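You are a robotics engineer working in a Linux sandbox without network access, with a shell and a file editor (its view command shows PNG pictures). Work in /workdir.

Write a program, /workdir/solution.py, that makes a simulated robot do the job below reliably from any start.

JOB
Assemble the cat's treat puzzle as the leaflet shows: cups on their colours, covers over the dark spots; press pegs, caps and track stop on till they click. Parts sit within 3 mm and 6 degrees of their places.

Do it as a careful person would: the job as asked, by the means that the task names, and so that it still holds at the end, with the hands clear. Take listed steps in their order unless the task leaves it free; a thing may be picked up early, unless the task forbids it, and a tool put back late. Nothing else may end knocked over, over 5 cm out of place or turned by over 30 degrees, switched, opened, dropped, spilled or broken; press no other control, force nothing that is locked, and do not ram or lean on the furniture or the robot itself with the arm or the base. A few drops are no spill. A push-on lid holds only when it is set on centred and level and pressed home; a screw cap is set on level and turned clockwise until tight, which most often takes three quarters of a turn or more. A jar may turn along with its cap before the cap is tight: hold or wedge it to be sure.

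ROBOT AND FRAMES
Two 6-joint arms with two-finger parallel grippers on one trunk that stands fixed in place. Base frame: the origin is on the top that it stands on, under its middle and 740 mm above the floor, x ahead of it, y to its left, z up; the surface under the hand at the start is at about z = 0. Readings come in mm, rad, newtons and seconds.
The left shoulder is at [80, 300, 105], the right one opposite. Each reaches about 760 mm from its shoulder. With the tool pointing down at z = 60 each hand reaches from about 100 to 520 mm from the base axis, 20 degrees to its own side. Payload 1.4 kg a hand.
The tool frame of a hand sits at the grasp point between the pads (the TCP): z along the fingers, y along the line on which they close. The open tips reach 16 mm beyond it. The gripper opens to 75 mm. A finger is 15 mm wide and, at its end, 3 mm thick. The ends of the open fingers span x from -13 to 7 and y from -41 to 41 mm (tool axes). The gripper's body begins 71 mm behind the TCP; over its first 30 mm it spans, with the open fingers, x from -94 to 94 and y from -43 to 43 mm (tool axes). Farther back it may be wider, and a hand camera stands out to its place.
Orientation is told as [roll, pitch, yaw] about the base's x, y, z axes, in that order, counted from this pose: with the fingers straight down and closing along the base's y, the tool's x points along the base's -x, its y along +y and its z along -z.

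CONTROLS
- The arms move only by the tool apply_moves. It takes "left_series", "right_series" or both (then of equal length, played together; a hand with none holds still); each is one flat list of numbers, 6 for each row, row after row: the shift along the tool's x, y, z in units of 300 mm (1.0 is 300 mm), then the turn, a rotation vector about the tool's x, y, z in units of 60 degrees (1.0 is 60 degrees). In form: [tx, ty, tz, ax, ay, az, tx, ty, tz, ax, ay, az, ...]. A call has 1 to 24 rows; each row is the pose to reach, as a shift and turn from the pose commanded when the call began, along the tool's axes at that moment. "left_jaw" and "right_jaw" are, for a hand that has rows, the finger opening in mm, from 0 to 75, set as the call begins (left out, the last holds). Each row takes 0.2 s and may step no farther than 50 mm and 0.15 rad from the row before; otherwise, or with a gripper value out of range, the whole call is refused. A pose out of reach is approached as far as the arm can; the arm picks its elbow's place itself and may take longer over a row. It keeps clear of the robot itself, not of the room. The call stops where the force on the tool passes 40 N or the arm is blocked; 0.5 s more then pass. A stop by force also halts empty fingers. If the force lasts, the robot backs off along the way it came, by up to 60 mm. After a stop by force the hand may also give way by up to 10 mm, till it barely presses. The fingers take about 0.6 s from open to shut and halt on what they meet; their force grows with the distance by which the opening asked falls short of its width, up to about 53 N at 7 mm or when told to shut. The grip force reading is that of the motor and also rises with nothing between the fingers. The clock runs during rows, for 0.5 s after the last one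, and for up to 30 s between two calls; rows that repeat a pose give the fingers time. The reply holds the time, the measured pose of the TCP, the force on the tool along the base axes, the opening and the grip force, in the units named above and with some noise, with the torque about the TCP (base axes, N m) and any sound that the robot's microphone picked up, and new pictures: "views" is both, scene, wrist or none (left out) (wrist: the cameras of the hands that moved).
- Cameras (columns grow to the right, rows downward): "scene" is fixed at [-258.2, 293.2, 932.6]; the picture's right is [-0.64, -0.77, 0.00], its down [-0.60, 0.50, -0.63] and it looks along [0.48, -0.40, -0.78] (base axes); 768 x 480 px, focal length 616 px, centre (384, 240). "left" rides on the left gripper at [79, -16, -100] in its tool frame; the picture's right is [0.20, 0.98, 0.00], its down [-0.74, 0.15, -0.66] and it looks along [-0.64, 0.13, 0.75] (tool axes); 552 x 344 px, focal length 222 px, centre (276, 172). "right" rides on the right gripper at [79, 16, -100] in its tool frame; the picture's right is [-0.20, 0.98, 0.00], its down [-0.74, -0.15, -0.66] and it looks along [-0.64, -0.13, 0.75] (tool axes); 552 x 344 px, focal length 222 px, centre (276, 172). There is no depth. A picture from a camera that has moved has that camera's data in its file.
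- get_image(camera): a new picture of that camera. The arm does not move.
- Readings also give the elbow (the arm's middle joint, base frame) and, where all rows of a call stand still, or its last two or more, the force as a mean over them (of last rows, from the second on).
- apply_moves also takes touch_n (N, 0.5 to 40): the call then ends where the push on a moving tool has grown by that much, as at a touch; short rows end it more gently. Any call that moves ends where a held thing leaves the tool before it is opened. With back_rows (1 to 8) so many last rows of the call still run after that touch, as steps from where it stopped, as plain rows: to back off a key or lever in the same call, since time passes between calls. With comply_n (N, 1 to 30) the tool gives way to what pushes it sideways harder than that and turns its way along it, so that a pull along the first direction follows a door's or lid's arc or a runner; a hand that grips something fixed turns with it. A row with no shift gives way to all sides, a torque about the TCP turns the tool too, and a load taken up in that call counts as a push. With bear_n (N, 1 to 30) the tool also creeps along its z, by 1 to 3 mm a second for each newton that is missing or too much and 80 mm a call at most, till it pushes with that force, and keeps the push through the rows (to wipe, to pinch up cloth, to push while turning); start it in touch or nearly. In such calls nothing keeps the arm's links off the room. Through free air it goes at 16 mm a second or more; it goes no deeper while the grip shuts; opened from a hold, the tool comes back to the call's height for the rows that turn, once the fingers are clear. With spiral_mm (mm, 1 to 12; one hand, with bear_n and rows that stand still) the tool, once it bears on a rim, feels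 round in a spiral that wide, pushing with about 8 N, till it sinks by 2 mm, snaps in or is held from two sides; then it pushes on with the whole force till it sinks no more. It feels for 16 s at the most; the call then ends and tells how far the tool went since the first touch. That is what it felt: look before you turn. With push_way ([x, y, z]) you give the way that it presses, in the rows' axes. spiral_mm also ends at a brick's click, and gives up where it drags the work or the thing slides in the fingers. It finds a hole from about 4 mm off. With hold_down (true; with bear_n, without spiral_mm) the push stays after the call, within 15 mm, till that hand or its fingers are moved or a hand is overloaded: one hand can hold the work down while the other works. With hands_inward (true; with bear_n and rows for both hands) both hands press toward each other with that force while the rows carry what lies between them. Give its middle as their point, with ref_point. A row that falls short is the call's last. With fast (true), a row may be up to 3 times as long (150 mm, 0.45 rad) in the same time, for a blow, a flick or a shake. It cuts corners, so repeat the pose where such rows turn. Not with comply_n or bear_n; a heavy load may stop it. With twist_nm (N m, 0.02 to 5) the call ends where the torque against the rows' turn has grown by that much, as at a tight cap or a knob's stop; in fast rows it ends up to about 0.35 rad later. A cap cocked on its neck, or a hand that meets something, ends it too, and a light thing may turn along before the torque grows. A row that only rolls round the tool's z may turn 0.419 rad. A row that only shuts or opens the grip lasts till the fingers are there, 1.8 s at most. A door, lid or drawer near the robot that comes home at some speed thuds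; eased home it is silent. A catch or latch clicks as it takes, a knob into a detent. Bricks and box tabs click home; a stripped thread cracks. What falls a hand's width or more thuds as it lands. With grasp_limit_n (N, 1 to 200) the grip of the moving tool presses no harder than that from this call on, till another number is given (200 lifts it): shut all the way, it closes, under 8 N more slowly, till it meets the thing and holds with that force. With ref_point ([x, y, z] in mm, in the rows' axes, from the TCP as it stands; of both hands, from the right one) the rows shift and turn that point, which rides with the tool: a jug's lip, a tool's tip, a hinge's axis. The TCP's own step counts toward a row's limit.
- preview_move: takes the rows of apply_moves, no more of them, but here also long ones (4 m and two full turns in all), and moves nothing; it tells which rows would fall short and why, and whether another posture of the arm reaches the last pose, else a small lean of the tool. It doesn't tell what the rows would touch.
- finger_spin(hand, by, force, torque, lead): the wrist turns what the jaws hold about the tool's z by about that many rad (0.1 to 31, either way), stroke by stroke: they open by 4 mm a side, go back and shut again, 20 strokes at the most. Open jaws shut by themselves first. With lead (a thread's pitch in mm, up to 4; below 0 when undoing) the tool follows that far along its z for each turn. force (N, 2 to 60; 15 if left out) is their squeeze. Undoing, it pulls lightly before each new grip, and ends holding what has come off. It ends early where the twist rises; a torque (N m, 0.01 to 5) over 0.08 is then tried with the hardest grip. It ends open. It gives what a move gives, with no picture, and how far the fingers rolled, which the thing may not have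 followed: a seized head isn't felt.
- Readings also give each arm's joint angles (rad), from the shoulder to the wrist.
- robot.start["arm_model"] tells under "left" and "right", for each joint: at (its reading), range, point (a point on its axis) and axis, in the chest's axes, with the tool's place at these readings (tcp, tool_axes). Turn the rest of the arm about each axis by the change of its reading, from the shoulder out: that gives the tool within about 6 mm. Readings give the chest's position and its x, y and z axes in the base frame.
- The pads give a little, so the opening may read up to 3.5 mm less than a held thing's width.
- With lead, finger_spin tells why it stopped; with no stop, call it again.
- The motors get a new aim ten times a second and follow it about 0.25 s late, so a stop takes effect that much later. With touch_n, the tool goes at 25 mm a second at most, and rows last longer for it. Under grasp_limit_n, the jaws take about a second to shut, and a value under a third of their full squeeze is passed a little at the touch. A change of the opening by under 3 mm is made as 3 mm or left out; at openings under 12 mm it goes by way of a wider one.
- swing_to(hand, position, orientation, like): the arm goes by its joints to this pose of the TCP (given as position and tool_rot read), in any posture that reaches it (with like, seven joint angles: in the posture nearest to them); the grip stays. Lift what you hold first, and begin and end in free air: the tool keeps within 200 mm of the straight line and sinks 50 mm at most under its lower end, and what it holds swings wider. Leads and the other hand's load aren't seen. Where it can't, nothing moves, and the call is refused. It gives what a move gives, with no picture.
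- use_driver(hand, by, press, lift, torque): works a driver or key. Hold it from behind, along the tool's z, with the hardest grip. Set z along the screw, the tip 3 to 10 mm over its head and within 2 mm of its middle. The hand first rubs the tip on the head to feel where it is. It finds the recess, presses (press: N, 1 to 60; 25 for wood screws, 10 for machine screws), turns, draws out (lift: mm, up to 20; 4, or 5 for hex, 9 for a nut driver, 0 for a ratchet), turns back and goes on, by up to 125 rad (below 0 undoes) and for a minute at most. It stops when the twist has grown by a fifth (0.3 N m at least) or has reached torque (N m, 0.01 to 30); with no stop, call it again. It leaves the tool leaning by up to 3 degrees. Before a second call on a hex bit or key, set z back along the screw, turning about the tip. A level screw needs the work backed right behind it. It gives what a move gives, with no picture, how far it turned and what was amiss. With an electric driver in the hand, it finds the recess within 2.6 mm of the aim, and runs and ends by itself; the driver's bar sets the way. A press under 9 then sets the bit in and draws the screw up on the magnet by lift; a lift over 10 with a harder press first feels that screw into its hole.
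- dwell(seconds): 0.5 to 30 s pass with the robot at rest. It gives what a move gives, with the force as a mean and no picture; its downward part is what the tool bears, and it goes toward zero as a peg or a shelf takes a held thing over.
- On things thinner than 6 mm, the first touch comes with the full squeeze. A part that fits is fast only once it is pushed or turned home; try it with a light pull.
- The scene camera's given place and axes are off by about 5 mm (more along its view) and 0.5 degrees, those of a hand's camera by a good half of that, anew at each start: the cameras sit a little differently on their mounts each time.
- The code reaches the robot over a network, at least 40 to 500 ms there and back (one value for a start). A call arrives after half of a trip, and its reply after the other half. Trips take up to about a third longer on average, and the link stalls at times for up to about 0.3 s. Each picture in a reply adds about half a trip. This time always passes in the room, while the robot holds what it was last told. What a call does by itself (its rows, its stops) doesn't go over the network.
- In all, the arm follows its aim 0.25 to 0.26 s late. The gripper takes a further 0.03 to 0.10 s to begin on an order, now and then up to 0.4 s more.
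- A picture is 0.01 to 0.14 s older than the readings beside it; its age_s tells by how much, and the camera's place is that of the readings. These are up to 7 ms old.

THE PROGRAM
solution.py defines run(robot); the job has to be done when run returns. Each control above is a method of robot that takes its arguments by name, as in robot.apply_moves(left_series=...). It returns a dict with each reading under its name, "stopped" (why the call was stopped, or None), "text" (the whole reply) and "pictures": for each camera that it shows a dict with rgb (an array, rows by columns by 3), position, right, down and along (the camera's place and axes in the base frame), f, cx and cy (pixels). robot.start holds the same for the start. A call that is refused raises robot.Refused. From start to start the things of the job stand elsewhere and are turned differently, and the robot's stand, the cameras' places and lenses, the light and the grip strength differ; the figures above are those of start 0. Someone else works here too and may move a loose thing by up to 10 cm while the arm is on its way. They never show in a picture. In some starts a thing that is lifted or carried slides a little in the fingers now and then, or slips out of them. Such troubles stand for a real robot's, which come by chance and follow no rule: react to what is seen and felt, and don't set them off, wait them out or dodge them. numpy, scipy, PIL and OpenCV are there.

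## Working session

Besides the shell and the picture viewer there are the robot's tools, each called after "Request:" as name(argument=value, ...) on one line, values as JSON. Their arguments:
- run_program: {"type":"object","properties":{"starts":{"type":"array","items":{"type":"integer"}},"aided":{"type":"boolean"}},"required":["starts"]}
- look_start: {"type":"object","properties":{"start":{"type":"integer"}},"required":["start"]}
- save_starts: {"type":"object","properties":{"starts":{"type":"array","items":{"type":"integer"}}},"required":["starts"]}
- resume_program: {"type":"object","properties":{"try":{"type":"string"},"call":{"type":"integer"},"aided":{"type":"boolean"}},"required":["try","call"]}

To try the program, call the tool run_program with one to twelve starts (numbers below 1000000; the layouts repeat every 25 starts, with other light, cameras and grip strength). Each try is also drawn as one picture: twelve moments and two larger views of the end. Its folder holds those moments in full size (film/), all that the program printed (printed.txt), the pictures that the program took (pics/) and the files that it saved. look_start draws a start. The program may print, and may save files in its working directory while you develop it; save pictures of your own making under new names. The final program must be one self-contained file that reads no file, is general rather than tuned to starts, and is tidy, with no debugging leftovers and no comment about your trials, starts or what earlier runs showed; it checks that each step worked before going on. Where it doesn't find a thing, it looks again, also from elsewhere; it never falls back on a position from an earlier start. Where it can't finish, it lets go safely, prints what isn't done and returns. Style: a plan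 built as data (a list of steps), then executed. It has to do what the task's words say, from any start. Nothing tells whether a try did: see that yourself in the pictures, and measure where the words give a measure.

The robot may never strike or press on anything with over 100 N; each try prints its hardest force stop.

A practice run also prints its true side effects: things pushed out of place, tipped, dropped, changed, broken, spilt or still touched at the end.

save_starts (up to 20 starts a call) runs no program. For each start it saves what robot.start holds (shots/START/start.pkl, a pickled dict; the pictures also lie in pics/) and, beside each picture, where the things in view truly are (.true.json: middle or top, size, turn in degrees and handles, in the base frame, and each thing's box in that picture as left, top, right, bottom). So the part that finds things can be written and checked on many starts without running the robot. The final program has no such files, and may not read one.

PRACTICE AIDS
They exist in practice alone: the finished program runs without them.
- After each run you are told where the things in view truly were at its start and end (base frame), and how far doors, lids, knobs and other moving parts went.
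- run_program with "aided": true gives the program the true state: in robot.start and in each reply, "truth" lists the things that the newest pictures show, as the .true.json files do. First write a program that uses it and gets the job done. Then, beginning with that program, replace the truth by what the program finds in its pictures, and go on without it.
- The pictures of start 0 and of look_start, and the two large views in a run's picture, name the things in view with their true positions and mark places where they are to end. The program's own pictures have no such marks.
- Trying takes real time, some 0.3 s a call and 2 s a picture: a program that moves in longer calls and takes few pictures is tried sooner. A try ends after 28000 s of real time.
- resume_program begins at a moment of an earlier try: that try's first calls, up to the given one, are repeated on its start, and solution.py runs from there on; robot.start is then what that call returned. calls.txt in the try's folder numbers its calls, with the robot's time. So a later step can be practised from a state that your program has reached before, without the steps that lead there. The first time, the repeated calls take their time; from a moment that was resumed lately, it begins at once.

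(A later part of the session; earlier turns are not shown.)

```bash
cd /workdir; ls . src exp tmp runs; cat src/kin.py
```

```text
.:
exp
pics
runs
shots
solution.py
src
start0
tmp

exp:
__pycache__
base.py

runs:
002_start1
004_start1
005_start1
006_start0
007_start11
007_start25
008_start10
009_start10

src:
__pycache__
kin.py
see.py

tmp:
a.png
b.png
ba.py
c0.png
cal.pkl
cal.py
cal2.py
col.py
fba.py
geo.py
leaf.npy
leaf.py
m0.png
m12.png
m16.png
m20.png
m24.png
m4.png
m8.png
mont.py
paw.py
pba.py
pba2.py
show.py
stiff.py
tri.py
import numpy as np
from scipy.spatial.transform import Rotation

# ---------------------------------------------------------------- poses and arm kinematics
DOWN = np.diag([-1.0, 1.0, -1.0])
ARM_BASE = {"left": np.array([60.0, 300.0]), "right": np.array([60.0, -300.0])}
UPPER, FORE, FORE_BEND, WRIST = 264.0, 252.24, 0.2402, 74.0
TCP_FROM_WRIST = np.array([44.0, 0.0, 166.3])
JOINT_LOW = np.array([-2.58, -1.535, 0.035, -1.535, -1.535, -2.059])
JOINT_HIGH = np.array([2.58, 2.059, 3.054, 1.535, 1.535, 2.059])
deg = np.radians


def rot(axis, angle):
    """Rotation matrices about a coordinate axis (0, 1 or 2), for one angle or an array of them."""
    angle = np.asarray(angle, float)
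    i, j = (axis + 1) % 3, (axis + 2) % 3
    m = np.zeros(angle.shape + (3, 3))
    m[..., axis, axis] = 1
    m[..., i, i] = m[..., j, j] = np.cos(angle)
    m[..., j, i] = np.sin(angle)
    m[..., i, j] = -m[..., j, i]
    return m


def pose(position=(0, 0, 0), rotation=np.eye(3)):
    position, rotation = np.asarray(position, float), np.asarray(rotation, float)
    t = np.zeros(np.broadcast_shapes(position.shape[:-1], rotation.shape[:-2]) + (4, 4))
    t[..., :3, :3], t[..., :3, 3], t[..., 3, 3] = rotation, position, 1
    return t


def inv(t):
    return np.linalg.inv(t)


def carry(t, points):
    """Points given in the frame t, in the frame that t is given in."""
    return np.asarray(points, float) @ np.swapaxes(t[..., :3, :3], -1, -2) + (t[..., None, :3, 3] if t.ndim > 2 else t[:3, 3])


def twist(v):
    """The pose for a shift v[:3] and a rotation vector v[3:]."""
    return pose(v[:3], Rotation.from_rotvec(v[3:]).as_matrix())


def untwist(t):
    return np.r_[t[:3, 3], Rotation.from_matrix(t[:3, :3]).as_rotvec()]


def shifted(t, shift):
    t = t.copy()
    t[..., :3, 3] += shift
    return t


def unit(v):
    return v / np.maximum(np.linalg.norm(v, axis=-1, keepdims=True), 1e-12)


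def wrap(angle):
    return (angle + np.pi) % (2 * np.pi) - np.pi


def tool_axes(yaw, lean=0.0):
    """Fingers down, turned by yaw; a positive lean raises the camera's side."""
    return rot(2, yaw) @ rot(1, lean) @ DOWN


def arm_frames(hand, q):
    """Shoulder, elbow and wrist pitch points, and the tool pose, for joint angles q (..., 6)."""
    q = np.asarray(q, float)
    pitch = q[..., 1] + q[..., 2] + q[..., 3]
    out = np.stack([np.cos(q[..., 0]), np.sin(q[..., 0]), 0 * pitch], -1)
    up = np.array([0.0, 0.0, 1.0])

    def link(length, angle):
        return length * (np.sin(angle)[..., None] * out + np.cos(angle)[..., None] * up)

    shoulder = np.r_[ARM_BASE[hand], 105.0] + 20 * out
    elbow = shoulder + link(UPPER, q[..., 1])
    knuckle = elbow + link(FORE, q[..., 1] + q[..., 2] - FORE_BEND)
    axes = rot(2, q[..., 0]) @ rot(1, pitch - np.pi) @ rot(0, q[..., 4]) @ DOWN @ rot(2, q[..., 5])
    return shoulder, elbow, knuckle, pose(knuckle + link(WRIST, pitch) + axes @ TCP_FROM_WRIST, axes)


def forward(hand, q):
    return arm_frames(hand, q)[3]


def joints_for(hand, t):
    """Joint angles for tool poses t (..., 4, 4); NaN where the arm is too short."""
    axes = t[..., :3, :3]
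    centre = t[..., :3, 3] - axes @ TCP_FROM_WRIST
    d = centre[..., :2] - ARM_BASE[hand]
    turn = np.arctan2(d[..., 1], d[..., 0])
    local = rot(2, -turn) @ axes
    pitch = np.arctan2(local[..., 0, 2], local[..., 2, 2]) % (2 * np.pi)
    side = np.arcsin(np.clip(local[..., 1, 2], -1, 1))
    rest = DOWN @ rot(0, -side) @ rot(1, np.pi - pitch) @ local
    roll = np.arctan2(rest[..., 1, 0], rest[..., 0, 0])
    r = np.hypot(d[..., 0], d[..., 1]) - 20 - WRIST * np.sin(pitch)
    z = centre[..., 2] - 105 - WRIST * np.cos(pitch)
    c = (r * r + z * z - UPPER ** 2 - FORE ** 2) / (2 * UPPER * FORE)
    bend = np.arccos(np.where(np.abs(c) < 1, c, np.nan))
    lean = np.arctan2(r, z) - np.arctan2(FORE * np.sin(bend), UPPER + FORE * np.cos(bend))
    elbow = bend + FORE_BEND
    return np.stack([turn, lean, elbow, pitch - lean - elbow, side, roll], -1)


def joint_margin(q):
    """How far (rad) the nearest joint is from its end; negative when out of reach."""
    room = np.minimum(q - JOINT_LOW, JOINT_HIGH - q)
    room[..., 2] = np.minimum(room[..., 2], q[..., 2] - FORE_BEND - 0.3)
    return np.nan_to_num(room.min(-1), nan=-1.0)
```

```bash
cd /workdir; cat src/see.py
```

```text
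import cv2
from kin import *

# ---------------------------------------------------------------- pictures and outline fitting
HUES = {  # hue, half width of the hue band, least saturation
    "red": (0, 10, 0.42), "orange": (21, 8, 0.56), "yellow": (46, 12, 0.55), "green": (128, 26, 0.33),
    "teal": (177, 18, 0.36), "blue": (222, 14, 0.46), "purple": (267, 22, 0.33), "wood": (33, 12, 0.24)}


def ramp(x, low, high):
    return np.clip((x - low) / (high - low), 0, 1)


def hsv_of(rgb):
    return cv2.cvtColor(np.ascontiguousarray(rgb, np.float32).reshape(-1, 1, 3), cv2.COLOR_RGB2HSV).reshape(rgb.shape)


def likeness(hsv, colour):
    """From 0 to 1: how much these pixels look like the named colour."""
    hue, sat, val = np.moveaxis(hsv, -1, 0)
    if colour == "white":
        return ramp(sat, 0.34, 0.2) * ramp(val, 0.2, 0.35)
    if colour == "black":
        return ramp(val, 0.36, 0.22) * ramp(sat * val, 0.11, 0.06)
    if colour == "brown":
        return ramp(val, 0.72, 0.55) * ramp(np.abs((hue - 22 + 180) % 360 - 180), 35, 20) * ramp(sat, 0.1, 0.2)
    centre, width, least = HUES[colour]
    off = np.abs((hue - centre + 180) % 360 - 180)
    return ramp(off, width + 4, width - 1) * ramp(sat, least - 0.07, least + 0.05) * ramp(val, 0.03, 0.07)


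class Picture:
    """One picture with its lens data; `place` is the camera's pose in the base frame as it is read."""

    def __init__(self, shot):
        self.rgb = shot["rgb"].astype(np.float32) / 255
        self.soft = cv2.GaussianBlur(self.rgb, (0, 0), 0.6)
        self.hsv = hsv_of(self.soft)
        self.f, self.centre = shot["f"], np.array([shot["cx"], shot["cy"]]) - 0.5
        axes = Rotation.from_matrix(np.c_[shot["right"], shot["down"], shot["along"]]).as_matrix()
        self.place = pose(shot["position"], axes)
        self.height, self.width = self.rgb.shape[:2]
        self.hidden = np.zeros((self.height, self.width), np.uint8)

    def project(self, points):
        return points[..., :2] / np.maximum(points[..., 2:], 8.0) * self.f + self.centre

    def rays(self, pixels):
        pixels = np.asarray(pixels, float)
        return np.concatenate([(pixels - self.centre) / self.f, np.ones(pixels.shape[:-1] + (1,))], -1)

    def inside(self, pixels, margin=0):
        return ((pixels >= margin) & (pixels <= np.array([self.width, self.height]) - 1 - margin)).all(-1)

    def at(self, image, pixels):
        p = np.round(pixels).astype(int)
        return image[np.clip(p[..., 1], 0, self.height - 1), np.clip(p[..., 0], 0, self.width - 1)]

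    def sample(self, pixels):
        p = pixels.astype(np.float32)
        return cv2.remap(self.soft, p[..., 0], p[..., 1], cv2.INTER_LINEAR, borderMode=cv2.BORDER_REPLICATE)

    def hull(self, points):
        """Indices and pixels of the outline of a convex body given in the camera's frame."""
        pixels = self.project(points)
        order = cv2.convexHull(pixels.astype(np.float32), returnPoints=False)[:, 0]
        return order, pixels[order]

    def cover(self, bodies):
        """How many of these convex bodies (camera frame) cover each pixel."""
        count = np.zeros((self.height, self.width), np.uint8)
        for points in bodies:
            if points[:, 2].max() > 8:
                corners = self.hull(points)[1]
                low = np.maximum(corners.min(0), 0).astype(int)
                high = np.minimum(corners.max(0) + 2, (self.width, self.height)).astype(int)
                if (high > low).all():
                    patch = np.zeros((high - low)[::-1], np.uint8)
                    cv2.fillConvexPoly(patch, np.round((corners - low) * 8).astype(np.int32), 1, shift=3)
                    count[low[1]:high[1], low[0]:high[0]] += patch
        return count


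class Shape:
    """A convex body or a flat mark of one colour, with the colour that surrounds it if that is known."""

    def __init__(self, points, colour, around=None, solid=True, weight=1.0, hole=None):
        self.points, self.colour, self.around = np.asarray(points, float), colour, around
        self.solid, self.weight, self.hole = solid, weight, hole


def lathe(profile, centre=(0, 0), sides=28):
    """Corners of a round body from (radius, z) pairs."""
    a = np.arange(sides) * 2 * np.pi / sides
    grow = 2 / (1 + np.cos(np.pi / sides))
    return np.array([(centre[0] + grow * r * np.cos(t), centre[1] + grow * r * np.sin(t), z) for r, z in profile for t in a])


def block(xs, ys, zs):
    return np.array([(x, y, z) for x in xs for y in ys for z in zs], float)


def outline(picture, shapes, t, hidden, spacing=2.5):
    """Visible outline samples of the shapes at the pose t: points in their frame, image normals, shape numbers."""
    bodies = [carry(t, s.points) for s in shapes]
    count = picture.cover([b for b, s in zip(bodies, shapes) if s.solid])
    points, normals, owners = [np.zeros((0, 3))], [np.zeros((0, 2))], [np.zeros(0, int)]
    for n, (shape, body) in enumerate(zip(shapes, bodies)):
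        if shape.weight == 0 or body[:, 2].min() < 10:
            continue
        order, corners = picture.hull(body)
        if len(order) < 3 or (corners.max(0) < 0).any() or (corners.min(0) > (picture.width, picture.height)).any():
            continue
        step = np.roll(corners, -1, 0) - corners
        length = np.maximum(np.linalg.norm(step, axis=1), 1e-6)
        ends = np.cumsum(length)
        along = np.linspace(0, ends[-1], int(np.clip(ends[-1] / spacing, 8, 260)), endpoint=False)
        k = np.searchsorted(ends, along, side="right")
        a, b = order[k], order[(k + 1) % len(order)]
        part = 1 - (ends[k] - along) / length[k]
        part = part * body[a, 2] / np.maximum(part * body[a, 2] + (1 - part) * body[b, 2], 1e-6)
        p = shape.points[a] + part[:, None] * (shape.points[b] - shape.points[a])
        normal = np.c_[step[k, 1], -step[k, 0]] / length[k, None]
        pixels = picture.project(carry(t, p))
        keep = picture.inside(pixels, 3) & (picture.at(hidden, pixels) == 0)
        if shape.hole is not None:
            keep &= picture.at(picture.cover([carry(t, shape.hole)]), pixels - 0.5 * normal) > 0
            normal = -normal
        else:
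            keep &= picture.at(count, pixels + 2.2 * normal) == 0
            if not shape.solid:
                keep &= picture.at(count, pixels - 2.0 * normal) == 0
        points.append(p[keep])
        normals.append(normal[keep])
        owners.append(np.full(keep.sum(), n))
    return np.concatenate(points), np.concatenate(normals), np.concatenate(owners)


def edge_scores(picture, shapes, pixels, normals, owners, reach):
    """For steps of half a pixel along each normal: how well an edge of the expected colours fits there."""
    steps = np.arange(-2 * reach - 4, 2 * reach + 5) / 2
    rgb = picture.sample(pixels[:, None] + steps[:, None] * normals[:, None])
    hsv = hsv_of(rgb)
    slope = np.linalg.norm(rgb[:, 5:-3] - rgb[:, 3:-5], axis=-1) / (0.25 + (hsv[:, :-8, 2] + hsv[:, 8:, 2]) / 2)
    fits = np.zeros(slope.shape, np.float32)
    kinds = [(s.colour, s.around) for s in shapes]
    for colour, around in set(kinds):
        rows = np.array([k == (colour, around) for k in kinds])[owners]
        inner, outer = hsv[rows, :-8], hsv[rows, 8:]
        like = likeness(hsv[rows], colour)
        if colour in ("brown", "black"):
            fit = like[:, :-8] * ramp(inner[..., 2] / (outer[..., 2] + 1e-3), 0.85, 0.68)
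        elif colour == "white" and around is None:
            lighter = np.maximum(ramp(inner[..., 2] - outer[..., 2], 0.0, 0.06), ramp(outer[..., 1] - inner[..., 1], 0.1, 0.2))
            fit = like[:, :-8] * np.maximum(lighter, 0.3)
        else:
            fit = like[:, :-8] * (1 - 0.9 * like[:, 8:])
        fits[rows] = fit * (likeness(outer, around) if around else 1)
    return steps[4:-4], slope, fits


def find_edges(picture, shapes, pixels, normals, owners, reach):
    """The offset along each normal to its best edge, and how good that edge is."""
    steps, slope, fits = edge_scores(picture, shapes, pixels, normals, owners, reach)
    peak = np.zeros(slope.shape, bool)
    peak[:, 1:-1] = (slope[:, 1:-1] >= slope[:, :-2]) & (slope[:, 1:-1] > slope[:, 2:])
    quality = np.sqrt(ramp(slope, 0.015, 0.25)) * fits * peak
    best = np.clip((quality * (1 - 0.45 * (steps / reach) ** 2)).argmax(1), 1, len(steps) - 2)
    rows = np.arange(len(best))
    before, here, after = slope[rows, best - 1], slope[rows, best], slope[rows, best + 1]
    fine = np.clip(0.5 * (before - after) / np.minimum(before - 2 * here + after, -1e-6), -0.5, 0.5)
    return steps[best] + fine / 2, quality[rows, best]


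class Fit:
    """A fitted pose in the camera's frame, its covariance (own frame), and how much of the outline bears it out."""

    def __init__(self, t, cov, agree, seen):
        self.t, self.cov, self.agree, self.seen = t, cov, agree, seen
        self.share = agree / max(seen, 1)


def fit_outline(picture, shapes, guess, spread, reaches=(6, 4, 2.5, 2), start=None, hidden=None, noise=1.2):
    """Move the shapes onto their edges. `spread` is the guess's covariance, or its six standard deviations."""
    hidden = picture.hidden if hidden is None else hidden
    spread = np.asarray(spread, float)
    prior = np.linalg.inv(spread) if spread.ndim == 2 else np.diag(spread ** -2.0)
    t, info, agree, seen = (guess if start is None else start), prior, 0, 0
    weights = np.array([s.weight for s in shapes])
    for reach in reaches:
        points, normals, owners = outline(picture, shapes, t, hidden)
        seen = len(points)
        if seen < 6:
            return Fit(t, np.linalg.inv(prior), 0, seen)
        pixels = picture.project(carry(t, points))
        offsets, quality = find_edges(picture, shapes, pixels, normals, owners, reach)
        edges = pixels + offsets[:, None] * normals
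        for width in (reach, reach / 2, max(reach / 4, 0.5)):
            seen_at = carry(t, points)
            miss = ((edges - picture.project(seen_at)) * normals).sum(1)
            pull = np.c_[normals, -(normals * seen_at[:, :2]).sum(1) / seen_at[:, 2]] * (picture.f / seen_at[:, 2:]) @ t[:3, :3]
            jacobian = np.c_[pull, np.cross(points, pull)]
            w = weights[owners] * ramp(quality, 0.05, 0.6) / (1 + (miss / width) ** 2) ** 2 / noise ** 2
            info = prior + jacobian.T @ (w[:, None] * jacobian)
            t = t @ twist(np.linalg.solve(info, jacobian.T @ (w * miss) - prior @ untwist(inv(guess) @ t)))
        agree = int(((np.abs(miss) < 1.1) & (quality > 0.15)).sum())
    return Fit(t, np.linalg.inv(info), agree, seen)


def slide_onto_edges(picture, shapes, t, reach, hidden=None, turns=(0.0,)):
    """Shift and turn the shapes across the picture, by up to `reach` pixels, to where their outline fits best."""
    points, normals, owners = outline(picture, shapes, t, picture.hidden if hidden is None else hidden, 3.5)
    if len(points) < 6:
        return t
    seen_at = carry(t, points)
    pixels = picture.project(seen_at)
    _, slope, fits = edge_scores(picture, shapes, pixels, normals, owners, reach)
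    quality = cv2.GaussianBlur((np.sqrt(ramp(slope, 0.015, 0.25)) * fits).astype(np.float32), (11, 1), 1 + reach / 10)
    line = np.linspace(-reach, reach, 2 * min(int(reach), 14) + 1)
    shifts = np.stack(np.meshgrid(line, line), -1).reshape(-1, 2)
    shifts = shifts[np.hypot(*shifts.T) <= reach]
    middle = seen_at.mean(0)
    options = []
    for turn in turns:
        turned = pose(middle) @ twist(np.r_[0, 0, 0, turn * unit(middle)]) @ pose(-middle)
        flow = picture.project(carry(turned, seen_at)) - pixels
        index = np.clip(np.round(2 * (shifts @ normals.T + (flow * normals).sum(1) + reach)).astype(int), 0, 4 * reach)
        total = quality[np.arange(len(points)), index].sum(1)
        options.append((total.max(), shifts[total.argmax()], turned))
    _, shift, turned = max(options, key=lambda o: o[0])
    return shifted(turned @ t, np.r_[shift * middle[2] / picture.f, 0])
```

```bash
cd /workdir; cat exp/base.py; cat tmp/show.py; cat solution.py
```

```text
import sys; sys.path.insert(0,'/workdir/src')
from kin import *
import pickle,time
np.set_printoptions(precision=2,suppress=True,linewidth=200)
def read_pose(o,h): return pose(o[h+'_position'],Rotation.from_euler('xyz',o[h+'_tool_rot']).as_matrix()@DOWN)
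def cam_pose(p): return pose(p['position'],Rotation.from_matrix(np.c_[p['right'],p['down'],p['along']]).as_matrix())
class X:
    def __init__(s,robot):
        s.r=robot; s.o=robot.start; s.cmd={}; s.log=[]; s.truth=robot.start.get('truth')
        for h in ('left','right'): s.cmd[h]=read_pose(s.o,h)
    def T(s,h): return read_pose(s.o,h)
    def rec(s,tag,o,h=None):
        if 'clock' in o: s.o=o
        if o.get('truth'): s.truth=o['truth']
        s.log.append(dict(tag=tag,o=o,h=h,cmd={k:v.copy() for k,v in s.cmd.items()},last={k:v for k,v in s.o.items() if k not in('pictures','text','truth')})); return o
    def swing(s,h,T,tag='swing'):
        try: o=s.r.swing_to(hand=h,position=T[:3,3].tolist(),orientation=Rotation.from_matrix(T[:3,:3]@DOWN).as_euler('xyz').tolist())
        except s.r.Refused as e: print('refused',tag,T[:3,3],e); return None
        s.cmd[h]=T; return s.rec(tag,o,h)
    def rows(s,h,Ts,tag='mv',jaw=None,**k):
        o=None
        for i in range(0,len(Ts),24):
            c=inv(s.cmd[h]); ser=[]
            for T in Ts[i:i+24]: ser+= (untwist(c@T)/np.r_[[300]*3,[np.pi/3]*3]).tolist()
            kw={h+'_series':ser}; kw.update(k)
            if jaw is not None: kw[h+'_jaw']=jaw
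            if i+24<len(Ts): kw.pop('views',None)
            o=s.r.apply_moves(**kw); s.cmd[h]=Ts[i:i+24][-1]; s.rec(tag,o,h)
            if o['stopped']: print('stopped',tag,o['stopped']); break
        return o
    def line(s,h,T,step=30,hold=0,**k):
        A=s.cmd[h]; v=untwist(inv(A)@T); n=int(max(1,np.ceil(np.linalg.norm(v[:3])/step),np.ceil(np.linalg.norm(v[3:])/0.12)))
        return s.rows(h,[A@twist(v*(i+1)/n) for i in range(n)]+[T]*hold,**k)
    def joint(s,h,T,hold=0,**k):
        a=joints_for(h,s.cmd[h]); b=joints_for(h,T)
        for n in range(1,80):
            Ts=forward(h,a+(b-a)*np.linspace(0,1,n+1)[:,None])
            d=np.array([untwist(inv(Ts[i])@Ts[i+1]) for i in range(n)])
            if np.linalg.norm(d[:,:3],axis=1).max()<45 and np.linalg.norm(d[:,3:],axis=1).max()<0.14: break
        return s.rows(h,list(Ts[1:])+[T]*hold,**k)
    def hop(s,h,T,z=110,**k):
        def up(T):
            for zz in np.arange(max(z,T[2,3]),T[2,3]-1,-5):
                U=T.copy();U[2,3]=zz
                if joint_margin(joints_for(h,U))>0.02: return U
            return T
        s.line(h,up(s.cmd[h])); s.joint(h,up(T)); return s.line(h,T,**k)
    def pic(s,c,tag='pic'): return s.rec(tag,s.r.get_image(camera=c),c)
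    def find(s,name): return [t for t in s.r.start['truth'] if name in t['name']]
    def save(s): pickle.dump(s.log,open('log.pkl','wb'))
import sys; sys.path.insert(0,'/workdir/exp')
from base import *
from PIL import Image, ImageDraw
def pics(run,tags=None):
    L=pickle.load(open(f'/workdir/runs/{run}/log.pkl','rb'))
    out=[]
    for i,e in enumerate(L):
        for c,p in e['o'].get('pictures',{}).items():
            if tags is None or e['tag'] in tags: out.append((i,e,c,p))
    return out
def mont(ims,cols,sc=1,out='/workdir/tmp/a.png',labels=None):
    ims=[Image.fromarray(np.ascontiguousarray(i)) for i in ims]
    w=int(max(i.width for i in ims)*sc);h=int(max(i.height for i in ims)*sc)
    W=Image.new('RGB',(w*cols,h*((len(ims)+cols-1)//cols))); D=ImageDraw.Draw(W)
    for k,i in enumerate(ims):
        W.paste(i.resize((int(i.width*sc),int(i.height*sc)),Image.BICUBIC),((k%cols)*w,(k//cols)*h))
        if labels is not None: D.text(((k%cols)*w+3,(k//cols)*h+3),str(labels[k]),fill=(255,0,255))
    W.save(out)
import sys; sys.path.insert(0,'/workdir/exp')
from base import *
def run(robot):
    x=X(robot)
    for h in ('left','right'): x.swing(h,shifted(pose(x.T(h)[:3,3],DOWN),[-30,0,20]))
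    x.line('right',x.cmd['right'],jaw=0)
    def view(h,P,yaw,lean,off,tag):
        R=tool_axes(yaw,lean); T=pose(np.array(P)-R@np.array(off,float),R)
        if joint_margin(joints_for(h,T))<0.03: print('no',tag,yaw,lean); return
        x.hop(h,T,tag=tag,hold=1,views='wrist')
    for P,l in [((585,-385,55),-0.7),((590,-385,70),-0.75),((640,-170,165),-1.0),((640,-290,165),-1.0),((640,-380,165),-1.0)]:
        view('right',P,0,l,(15,0,45),'leaf')
    x.save()
```

```bash
cd /workdir; cat tmp/ba.py; cat tmp/cal2.py; cat shots/0/*scene*.true.json | head -c 3000; ls shots/0 shots/0/pics
```

```text
from show import *
from see import *
from scipy.optimize import least_squares
PAR=dict(wu0=-150,wdu=60,wv=65,wr=28,su0=-110,su1=-10,sv=0,sr=12,tu0=-145,tu1=-85,tu2=-25,tv=-62,tr=11,hu=7.5,hr=10.8,pu0=-154,pu1=-54,pv=0,pr=7,ph=12,qr=4,qh=23,
  nu=120,nv=32,nR=44,nr=4,nh=11,ri=13,ro=29,rh=11,re=-6,rs=-172,rb=-178,H=24,W=100.,eo=29,eh=11)
def model(p):
    S=[]
    for k,c in enumerate(['red','yellow','green','blue']): S.append(Shape(lathe([(p['wr'],0)],(p['wu0']+k*p['wdu'],p['wv']),48),c,'wood',False))
    for k in '01': S.append(Shape(lathe([(p['sr'],0)],(p['su'+k],p['sv'])),'brown','wood',False))
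    for k in '012': S.append(Shape(lathe([(p['tr'],0)],(p['tu'+k],p['tv'])),'brown','wood',False))
    S.append(Shape(lathe([(p['hr'],0)],(p['hu'],p['tv'])),'brown','wood',False))
    for k in '01':
        S.append(Shape(lathe([(p['pr'],0),(p['pr'],p['ph'])],(p['pu'+k],p['pv'])),'white','wood'))
        S.append(Shape(lathe([(p['qr'],p['ph']),(p['qr'],p['qh']-1),(p['qr']-1,p['qh'])],(p['pu'+k],p['pv'])),'white','wood'))
    for k in range(7):
        a=np.pi/6+k*np.pi/3; R=p['nR']*(k<6)
        S.append(Shape(lathe([(p['nr'],0),(p['nr'],p['nh']-1),(p['nr']-1,p['nh'])],(p['nu']+R*np.cos(a),p['nv']+R*np.sin(a))),'white','wood'))
    for s in (-1,1):
        S.append(Shape(block((p['rs'],p['re']),(p['tv']+s*p['ri'],p['tv']+s*p['ro']),(p['rh']-3,p['rh'])),'white','wood'))
        S.append(Shape(block((p['rs'],p['re']),(p['tv']+s*(p['ri']+9),p['tv']+s*p['ro']),(0,p['rh']-3)),'white','wood'))
    S.append(Shape(block((p['rb'],p['rs']),(p['tv']-p['eo'],p['tv']+p['eo']),(0,p['eh'])),'white','wood'))
    S.append(Shape(block((-180,180),(-p['W'],p['W']),(-p['H'],0)),'wood',None,False))
    return S
def fingers(op):
    out=[]
    for s in (-1,1):
        out.append(np.array([(x,s*(op/2+y),z) for x,y,z in [(6,0,16),(6,3,16),(-3,0,16),(-3,3,16),(7,0,-62),(7,27,-62),(-70,0,-66),(-70,27,-66)]]))
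    out.append(block((-8,-94),(-60,60),(-62,-110)))
    return out
def coarse(pic,S,t,R=22):
    pts,n,o=outline(pic,S,t,pic.hidden); px=pic.project(carry(t,pts))
    steps,slope,fits=edge_scores(pic,S,px,n,o,R); q=cv2.GaussianBlur((np.sqrt(ramp(slope,0.015,0.25))*fits).astype(np.float32),(13,1),3)
    g=np.arange(-R,R+1,1.5); best=(-1,)
    for a in (-.04,-.02,0,.02,.04):
      for sc in (-.04,0,.04):
        c=px-px.mean(0); d0=(n*(a*np.c_[-c[:,1],c[:,0]]+sc*c)).sum(1)
        D=np.stack(np.meshgrid(g,g),-1).reshape(-1,2); k=np.clip(np.round((D@n.T+d0+R)*2).astype(int),0,4*R)
        v=q[np.arange(len(n)),k].sum(1); i=v.argmax()
        if v[i]>best[0]: best=(v[i],D[i]+a*np.c_[-c[:,1],c[:,0]]+sc*c)
    K=np.array([[pic.f,0,pic.centre[0]],[0,pic.f,pic.centre[1]],[0,0,1]])
    ok,r,tt=cv2.solvePnP(pts,px+best[1],K,None,cv2.Rodrigues(t[:3,:3])[0],t[:3,3:].copy(),True)
    return pose(tt[:,0],cv2.Rodrigues(r)[0])
def draw(pic,S,t,sc=2):
    im=cv2.resize((pic.rgb*255).astype(np.uint8),None,fx=sc,fy=sc,interpolation=cv2.INTER_CUBIC)
    pts,n,o=outline(pic,S,t,pic.hidden); 
    for p in pic.project(carry(t,pts)): cv2.circle(im,tuple(np.round((p+.5)*sc-.5).astype(int)),0,(255,0,255),-1)
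    return im
if __name__=='__main__':
    V=[]; B=pose((325,-200,24),rot(2,-np.pi/2)); p=dict(PAR); S=model(p)
    for i,e,c,sh in pics('006_start0',['board']):
        pic=Picture(sh); C=inv(pic.place)@read_pose(e['last'],c)
        pic.hidden=cv2.dilate(pic.cover([carry(C,f) for f in fingers(75)]),np.ones((13,13),np.uint8))
        g=inv(pic.place)@B; t=coarse(pic,S,g); F=fit_outline(pic,S,g,[20,20,20,.1,.1,.1],(8,6,4,3,2),start=t); V.append([pic,F.t,i]); print(i,F.agree,F.seen,end=' | ')
    keys=list(p); p0=np.array([p[k] for k in keys],float); x=p0.copy()
    for it in range(7):
        S=model(dict(zip(keys,x))); obs=[]
        for pic,t,_ in V:
            pts,n,o=outline(pic,S,t,pic.hidden); px=pic.project(carry(t,pts)); off,q=find_edges(pic,S,px,n,o,4 if it<3 else 2); k=q>0.3
            obs.append((px[k]+off[k,None]*n[k],n[k],o[k]))
        def res(z):
            S=model(dict(zip(keys,z[:len(keys)]))); out=[]
            for j,((pic,t,_),(e,n,o)) in enumerate(zip(V,obs)):
                tt=t@twist(z[len(keys)+2+6*j:][:6]*[1,1,1,.01,.01,.01]); r=np.zeros(len(e))
                u=(e-pic.centre)/pic.f; e2=pic.centre+pic.f*u*(1+z[len(keys)]*.01*(u**2).sum(1,keepdims=True)+z[len(keys)+1]*.01)
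                for s in np.unique(o):
                    m=o==s; r[m]=(e2[m]*n[m]).sum(1)-(pic.project(carry(tt,S[s].points))@n[m].T).max(0)
                out.append(r)
            return np.r_[np.concatenate(out),(z[:len(keys)]-p0)*.05]
        z=np.r_[x,0,0,np.zeros(6*len(V))]
        r0=res(z); J=np.array([(res(z+0.01*d)-r0)/0.01 for d in np.eye(len(z))]).T
        for k in range(6):
            w=1/(1+(res(z)/0.5)**2); z=z-np.linalg.solve(J.T@(w[:,None]*J)+1e-3*np.eye(len(z)),J.T@(w*res(z)))
        x=z[:len(keys)]
        for j,v in enumerate(V): v[1]=v[1]@twist(z[len(keys)+2+6*j:][:6]*[1,1,1,.01,.01,.01])
    print('\nmed',np.median(np.abs(res(z))),'k1,df %',z[len(keys):len(keys)+2]); print({k:round(float(v),1) for k,v in zip(keys,x)})
    S=model(dict(zip(keys,x)))
    L={i:e for i,e,c,sh in pics('006_start0',['board'])}
    for pic,t,i in V:
        Tr=read_pose(L[i]['last'],'right'); true=B@inv(t)@inv(pic.place)@Tr; d=untwist(inv(Tr)@true); print(i,joints_for('right',Tr),d[:3],np.degrees(d[3:]))
    mont([draw(V[k][0],S,V[k][1])[:500,150:950] for k in (6,8)],2)
from show import *
from scipy.optimize import least_squares
O=pickle.load(open('cal.pkl','rb'))
def grav(h,q):
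    s,e,k,T=arm_frames(h,q); out=np.array([np.cos(q[0]),np.sin(q[0]),0]); g=carry(T,[-40,0,-100]); w=carry(T,-TCP_FROM_WRIST)
    t=np.array([-out[1],out[0],0]); a5=np.cross(t,(w-k)/74); dn=np.array([0,0,-1.])
    tq=lambda o,ax,ms: sum(m*np.cross(p-o,dn)@ax for m,p in ms)/100
    M=[(1.5,(s+e)/2),(1.0,(e+k)/2),(.5,k),(.4,w),(.8,g)]
    return np.array([0,tq(s,t,M),tq(e,t,M[1:]),tq(k,t,M[3:]),tq(w,-a5,M[4:]),0])
for run,D in O.items():
    h=D[0]['h']; q=np.array([joints_for(h,d['Tr']) for d in D]); qc=np.array([joints_for(h,d['cmd']) for d in D])
    dirn=np.sign(np.diff(q,axis=0,prepend=q[:1])); G=np.array([grav(h,x) for x in q])
    idx=[i for i,d in enumerate(D) if d['tag']=='cal' and d['share']>0.45 and d['n']>150]
    C=np.mean([untwist(d['C']) for d in D],0); C=twist(C)
    for use in ['off','off grav','off back','off grav back','off grav back scale']:
        def pred(z,i):
            qq=q[i]+z[:6]*.01+('grav' in use)*z[6:12]*G[i]*.001+('back' in use)*z[12:18]*dirn[i]*.001+('scale' in use)*z[27:33]*q[i]*.001
            return forward(h,qq)@twist(z[18:24]*[1,1,1,.01,.01,.01])
        def res(z,ii=idx,raw=False):
            B=D[0]['B']@twist([z[24],z[25],0,0,0,z[26]*.01]); r=[]
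            for i in ii:
                meas=B@inv(D[i]['t'])@C; r.append(untwist(inv(pred(z,i))@meas)*[1,1,1,100,100,100])
            return np.array(r) if raw else np.r_[np.ravel(r),z[:6]/5,z[6:18]/20,z[18:21]/3,z[21:24]/.4,z[24:27]/.5,z[27:]/20]
        z=least_squares(res,np.zeros(33),loss='soft_l1').x; r=res(z,raw=True)
        print(run,use,len(idx),'rms',r.std(0)*[1,1,1,.573,.573,.573]); 
        if 'grav back' in use: print('  off',z[:6]*.573,'grav',z[6:12],'back',z[12:18],'cam',z[18:24],'scale',z[27:])
    e=(qc-q)[idx]*1000; dd=dirn[idx]
    for j in range(6):
        A=np.c_[np.ones(len(e)),dd[:,j],G[idx,j]]; s=np.linalg.lstsq(A,e[:,j],rcond=None)[0]; print('  J',j+1,'bias,band,grav',s,'sd',(e[:,j]-A@s).std().round(1))
    r=res(z,range(0,49),True); print('steps: true-read sd',r.std(0)*[1,1,1,.573,.573,.573])
shots/0:
pics
start.pkl

shots/0/pics:
000_left.json
000_left.png
000_left.true.json
000_right.json
000_right.png
000_right.true.json
000_scene.json
000_scene.png
000_scene.true.jsoncat: 'shots/0/*scene*.true.json': No such file or directory
```

View /workdir/start0/pics/000_scene.png

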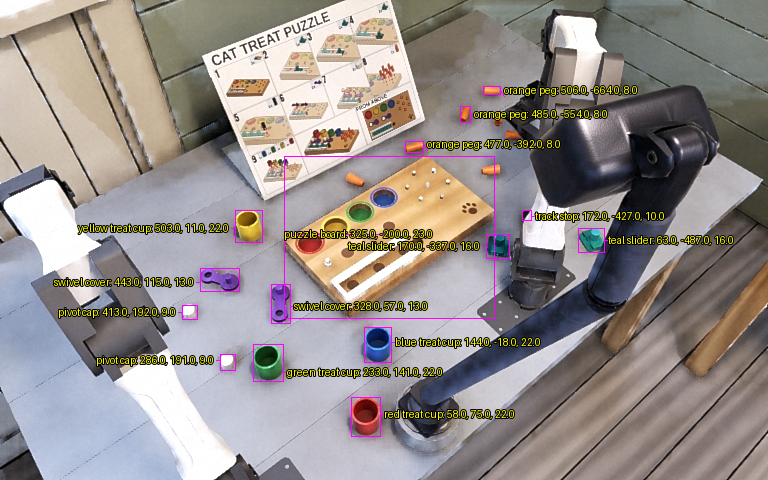

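```bash
cd /workdir; python3 -c "
import json
for c in ['scene','left','right']:
    d=json.load(open(f'shots/0/pics/000_{c}.true.json'))
    print(c,len(d) if isinstance(d,list) else d.keys())
d=json.load(open('shots/0/pics/000_scene.true.json'))
for t in (d if isinstance(d,list) else d.get('things',[])): print(t)
" | cut -c1-260; ls runs/009_start10 runs/009_start10/pics; cat tmp/leaf.py | head -40
```

```text
scene dict_keys(['time_s', 'things'])
left dict_keys(['time_s', 'things'])
right dict_keys(['time_s', 'things'])
{'name': 'puzzle board', 'centre': [325.0, -200.0, 23.0], 'size': [360.0, 200.0, 47.0], 'yaw': -90.0, 'tilt': 0, 'foot_top_z': [0.0, 47.0], 'box': [284, 156, 494, 318]}
{'name': 'red treat cup', 'centre': [58.0, 75.0, 22.0], 'size': [44.0, 44.0, 44.0], 'yaw': 88.0, 'tilt': 0, 'foot_top_z': [0.0, 44.0], 'box': [351, 397, 380, 436]}
{'name': 'yellow treat cup', 'centre': [503.0, 11.0, 22.0], 'size': [44.0, 44.0, 44.0], 'yaw': -72.0, 'tilt': 0, 'foot_top_z': [0.0, 44.0], 'box': [235, 210, 262, 242]}
{'name': 'green treat cup', 'centre': [233.0, 141.0, 22.0], 'size': [44.0, 44.0, 44.0], 'yaw': 90.0, 'tilt': 0, 'foot_top_z': [0.0, 44.0], 'box': [253, 344, 283, 381]}
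{'name': 'blue treat cup', 'centre': [144.0, -18.0, 22.0], 'size': [44.0, 44.0, 44.0], 'yaw': 26.0, 'tilt': 0, 'foot_top_z': [0.0, 44.0], 'box': [364, 327, 391, 362]}
{'name': 'teal slider', 'centre': [238.0, -711.0, 16.0], 'size': [44.0, 40.0, 32.0], 'yaw': 152.0, 'tilt': 0, 'foot_top_z': [0.0, 32.0]}
{'name': 'teal slider', 'centre': [170.0, -337.0, 16.0], 'size': [44.0, 40.0, 32.0], 'yaw': 128.0, 'tilt': 0, 'foot_top_z': [0.0, 32.0], 'box': [486, 234, 509, 258]}
{'name': 'teal slider', 'centre': [63.0, -487.0, 16.0], 'size': [44.0, 40.0, 32.0], 'yaw': 159.0, 'tilt': 0, 'foot_top_z': [0.0, 32.0], 'box': [578, 228, 604, 252]}
{'name': 'swivel cover', 'centre': [443.0, 115.0, 13.0], 'size': [76.0, 34.0, 26.0], 'yaw': -150.0, 'tilt': 0, 'foot_top_z': [0.0, 26.0], 'box': [200, 268, 239, 291]}
{'name': 'swivel cover', 'centre': [328.0, 57.0, 13.0], 'size': [76.0, 34.0, 26.0], 'yaw': -36.0, 'tilt': 0, 'foot_top_z': [0.0, 26.0], 'box': [271, 284, 290, 323]}
{'name': 'track stop', 'centre': [172.0, -427.0, 10.0], 'size': [20.0, 20.0, 42.0], 'yaw': -31.0, 'tilt': 90, 'foot_top_z': [0.0, 20.0], 'box': [522, 210, 531, 220]}
{'name': 'pivot cap', 'centre': [413.0, 192.0, 9.0], 'size': [22.0, 22.0, 18.0], 'yaw': -30.0, 'tilt': 0, 'foot_top_z': [0.0, 18.0], 'box': [182, 305, 197, 319]}
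{'name': 'pivot cap', 'centre': [286.0, 191.0, 9.0], 'size': [22.0, 22.0, 18.0], 'yaw': -172.0, 'tilt': 0, 'foot_top_z': [0.0, 18.0], 'box': [220, 354, 235, 370]}
{'name': 'orange peg', 'centre': [485.0, -554.0, 8.0], 'size': [18.0, 18.0, 37.0], 'yaw': 124.0, 'tilt': 94, 'foot_top_z': [-2.0, 19.0], 'box': [460, 106, 470, 122]}
{'name': 'orange peg', 'centre': [506.0, -664.0, 8.0], 'size': [18.0, 18.0, 37.0], 'yaw': -130.0, 'tilt': 94, 'foot_top_z': [-2.0, 19.0], 'box': [483, 86, 500, 94]}
{'name': 'orange peg', 'centre': [477.0, -392.0, 8.0], 'size': [18.0, 18.0, 37.0], 'yaw': 68.0, 'tilt': 94, 'foot_top_z': [-2.0, 19.0], 'box': [405, 141, 423, 152]}
runs/009_start10:
calls.txt
film
film.png
log.pkl
pics
printed.txt
solution.py

runs/009_start10/pics:
000_left.json
000_left.png
000_right.json
000_right.png
000_scene.json
000_scene.png
007_right.json
007_right.png
010_right.json
010_right.png
014_right.json
014_right.png
017_right.json
017_right.png
021_right.json
021_right.png
from show import *
from see import *
from scipy.optimize import least_squares
# hand-picked corners TL,TR,BR,BL of the sheet in scene pictures
C={1:[(1242-768,122),(1357-768,203),(1296-768,291),None],3:[(1219-768,537-480),(1403-768,629-480),(1335-768,730-480),None],
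 10:[(1288/2*0+519,578-480),(621,691-480),(538,776-480),None],15:[(1257-768,519-480),(1436-768,624-480),(1349-768,724-480),None],
 8:[(236,92),(374,6),None,(293,203)],9:[(935-768,136),(1076-768,8),(1111-768,130),None],0:[(202,55),None,(425,120),(265,199)],16:[(159,84),(290,8),(348,120),None],19:[(1297-768,492-480),(1451-768,657-480),None,(1219-768,600-480)]}
P={s:Picture(pickle.load(open(f'../shots/{s}/start.pkl','rb'))['pictures']['scene']) for s in C}
def corners(z,k):
    w,l,a=z[:3]; x,y,yaw=z[3+3*k:6+3*k]
    return carry(pose((x,y,0),rot(2,yaw)),[(l*np.cos(a),w/2,l*np.sin(a)),(l*np.cos(a),-w/2,l*np.sin(a)),(0,-w/2,0),(0,w/2,0)])
def res(z):
    r=[]
    for k,s in enumerate(C):
        px=P[s].project(carry(inv(P[s].place),corners(z,k)))
        r+=[px[i]-c for i,c in enumerate(C[s]) if c]
    return np.ravel(r)
f=least_squares(res,np.r_[400,300,1.0,np.ravel([[560,y,0] for y in (0,200,-200,200,300,-100,-200,-150,0)])],x_scale='jac'); print(f.x[:2],np.degrees(f.x[2]),np.abs(f.fun).max()); print(dict(zip(C,(f.x[3:].reshape(-1,3)*[1,1,57.3]).round(0).tolist())))
w,l,a=f.x[:3]; ims=[]
for k,s in enumerate(C):
    px=P[s].project(carry(inv(P[s].place),corners(f.x,k)))
    H=cv2.getPerspectiveTransform(np.float32(px),np.float32([(0,0),(w,0),(w,l),(0,l)])); ims.append(cv2.warpPerspective(P[s].rgb,H,(int(w),int(l))))
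med=np.median([i/np.percentile(i,85,axis=(0,1)) for i in ims],0); np.save('leaf.npy',med); mont([(np.clip(med,0,1)*255).astype(np.uint8)],1,1)
```

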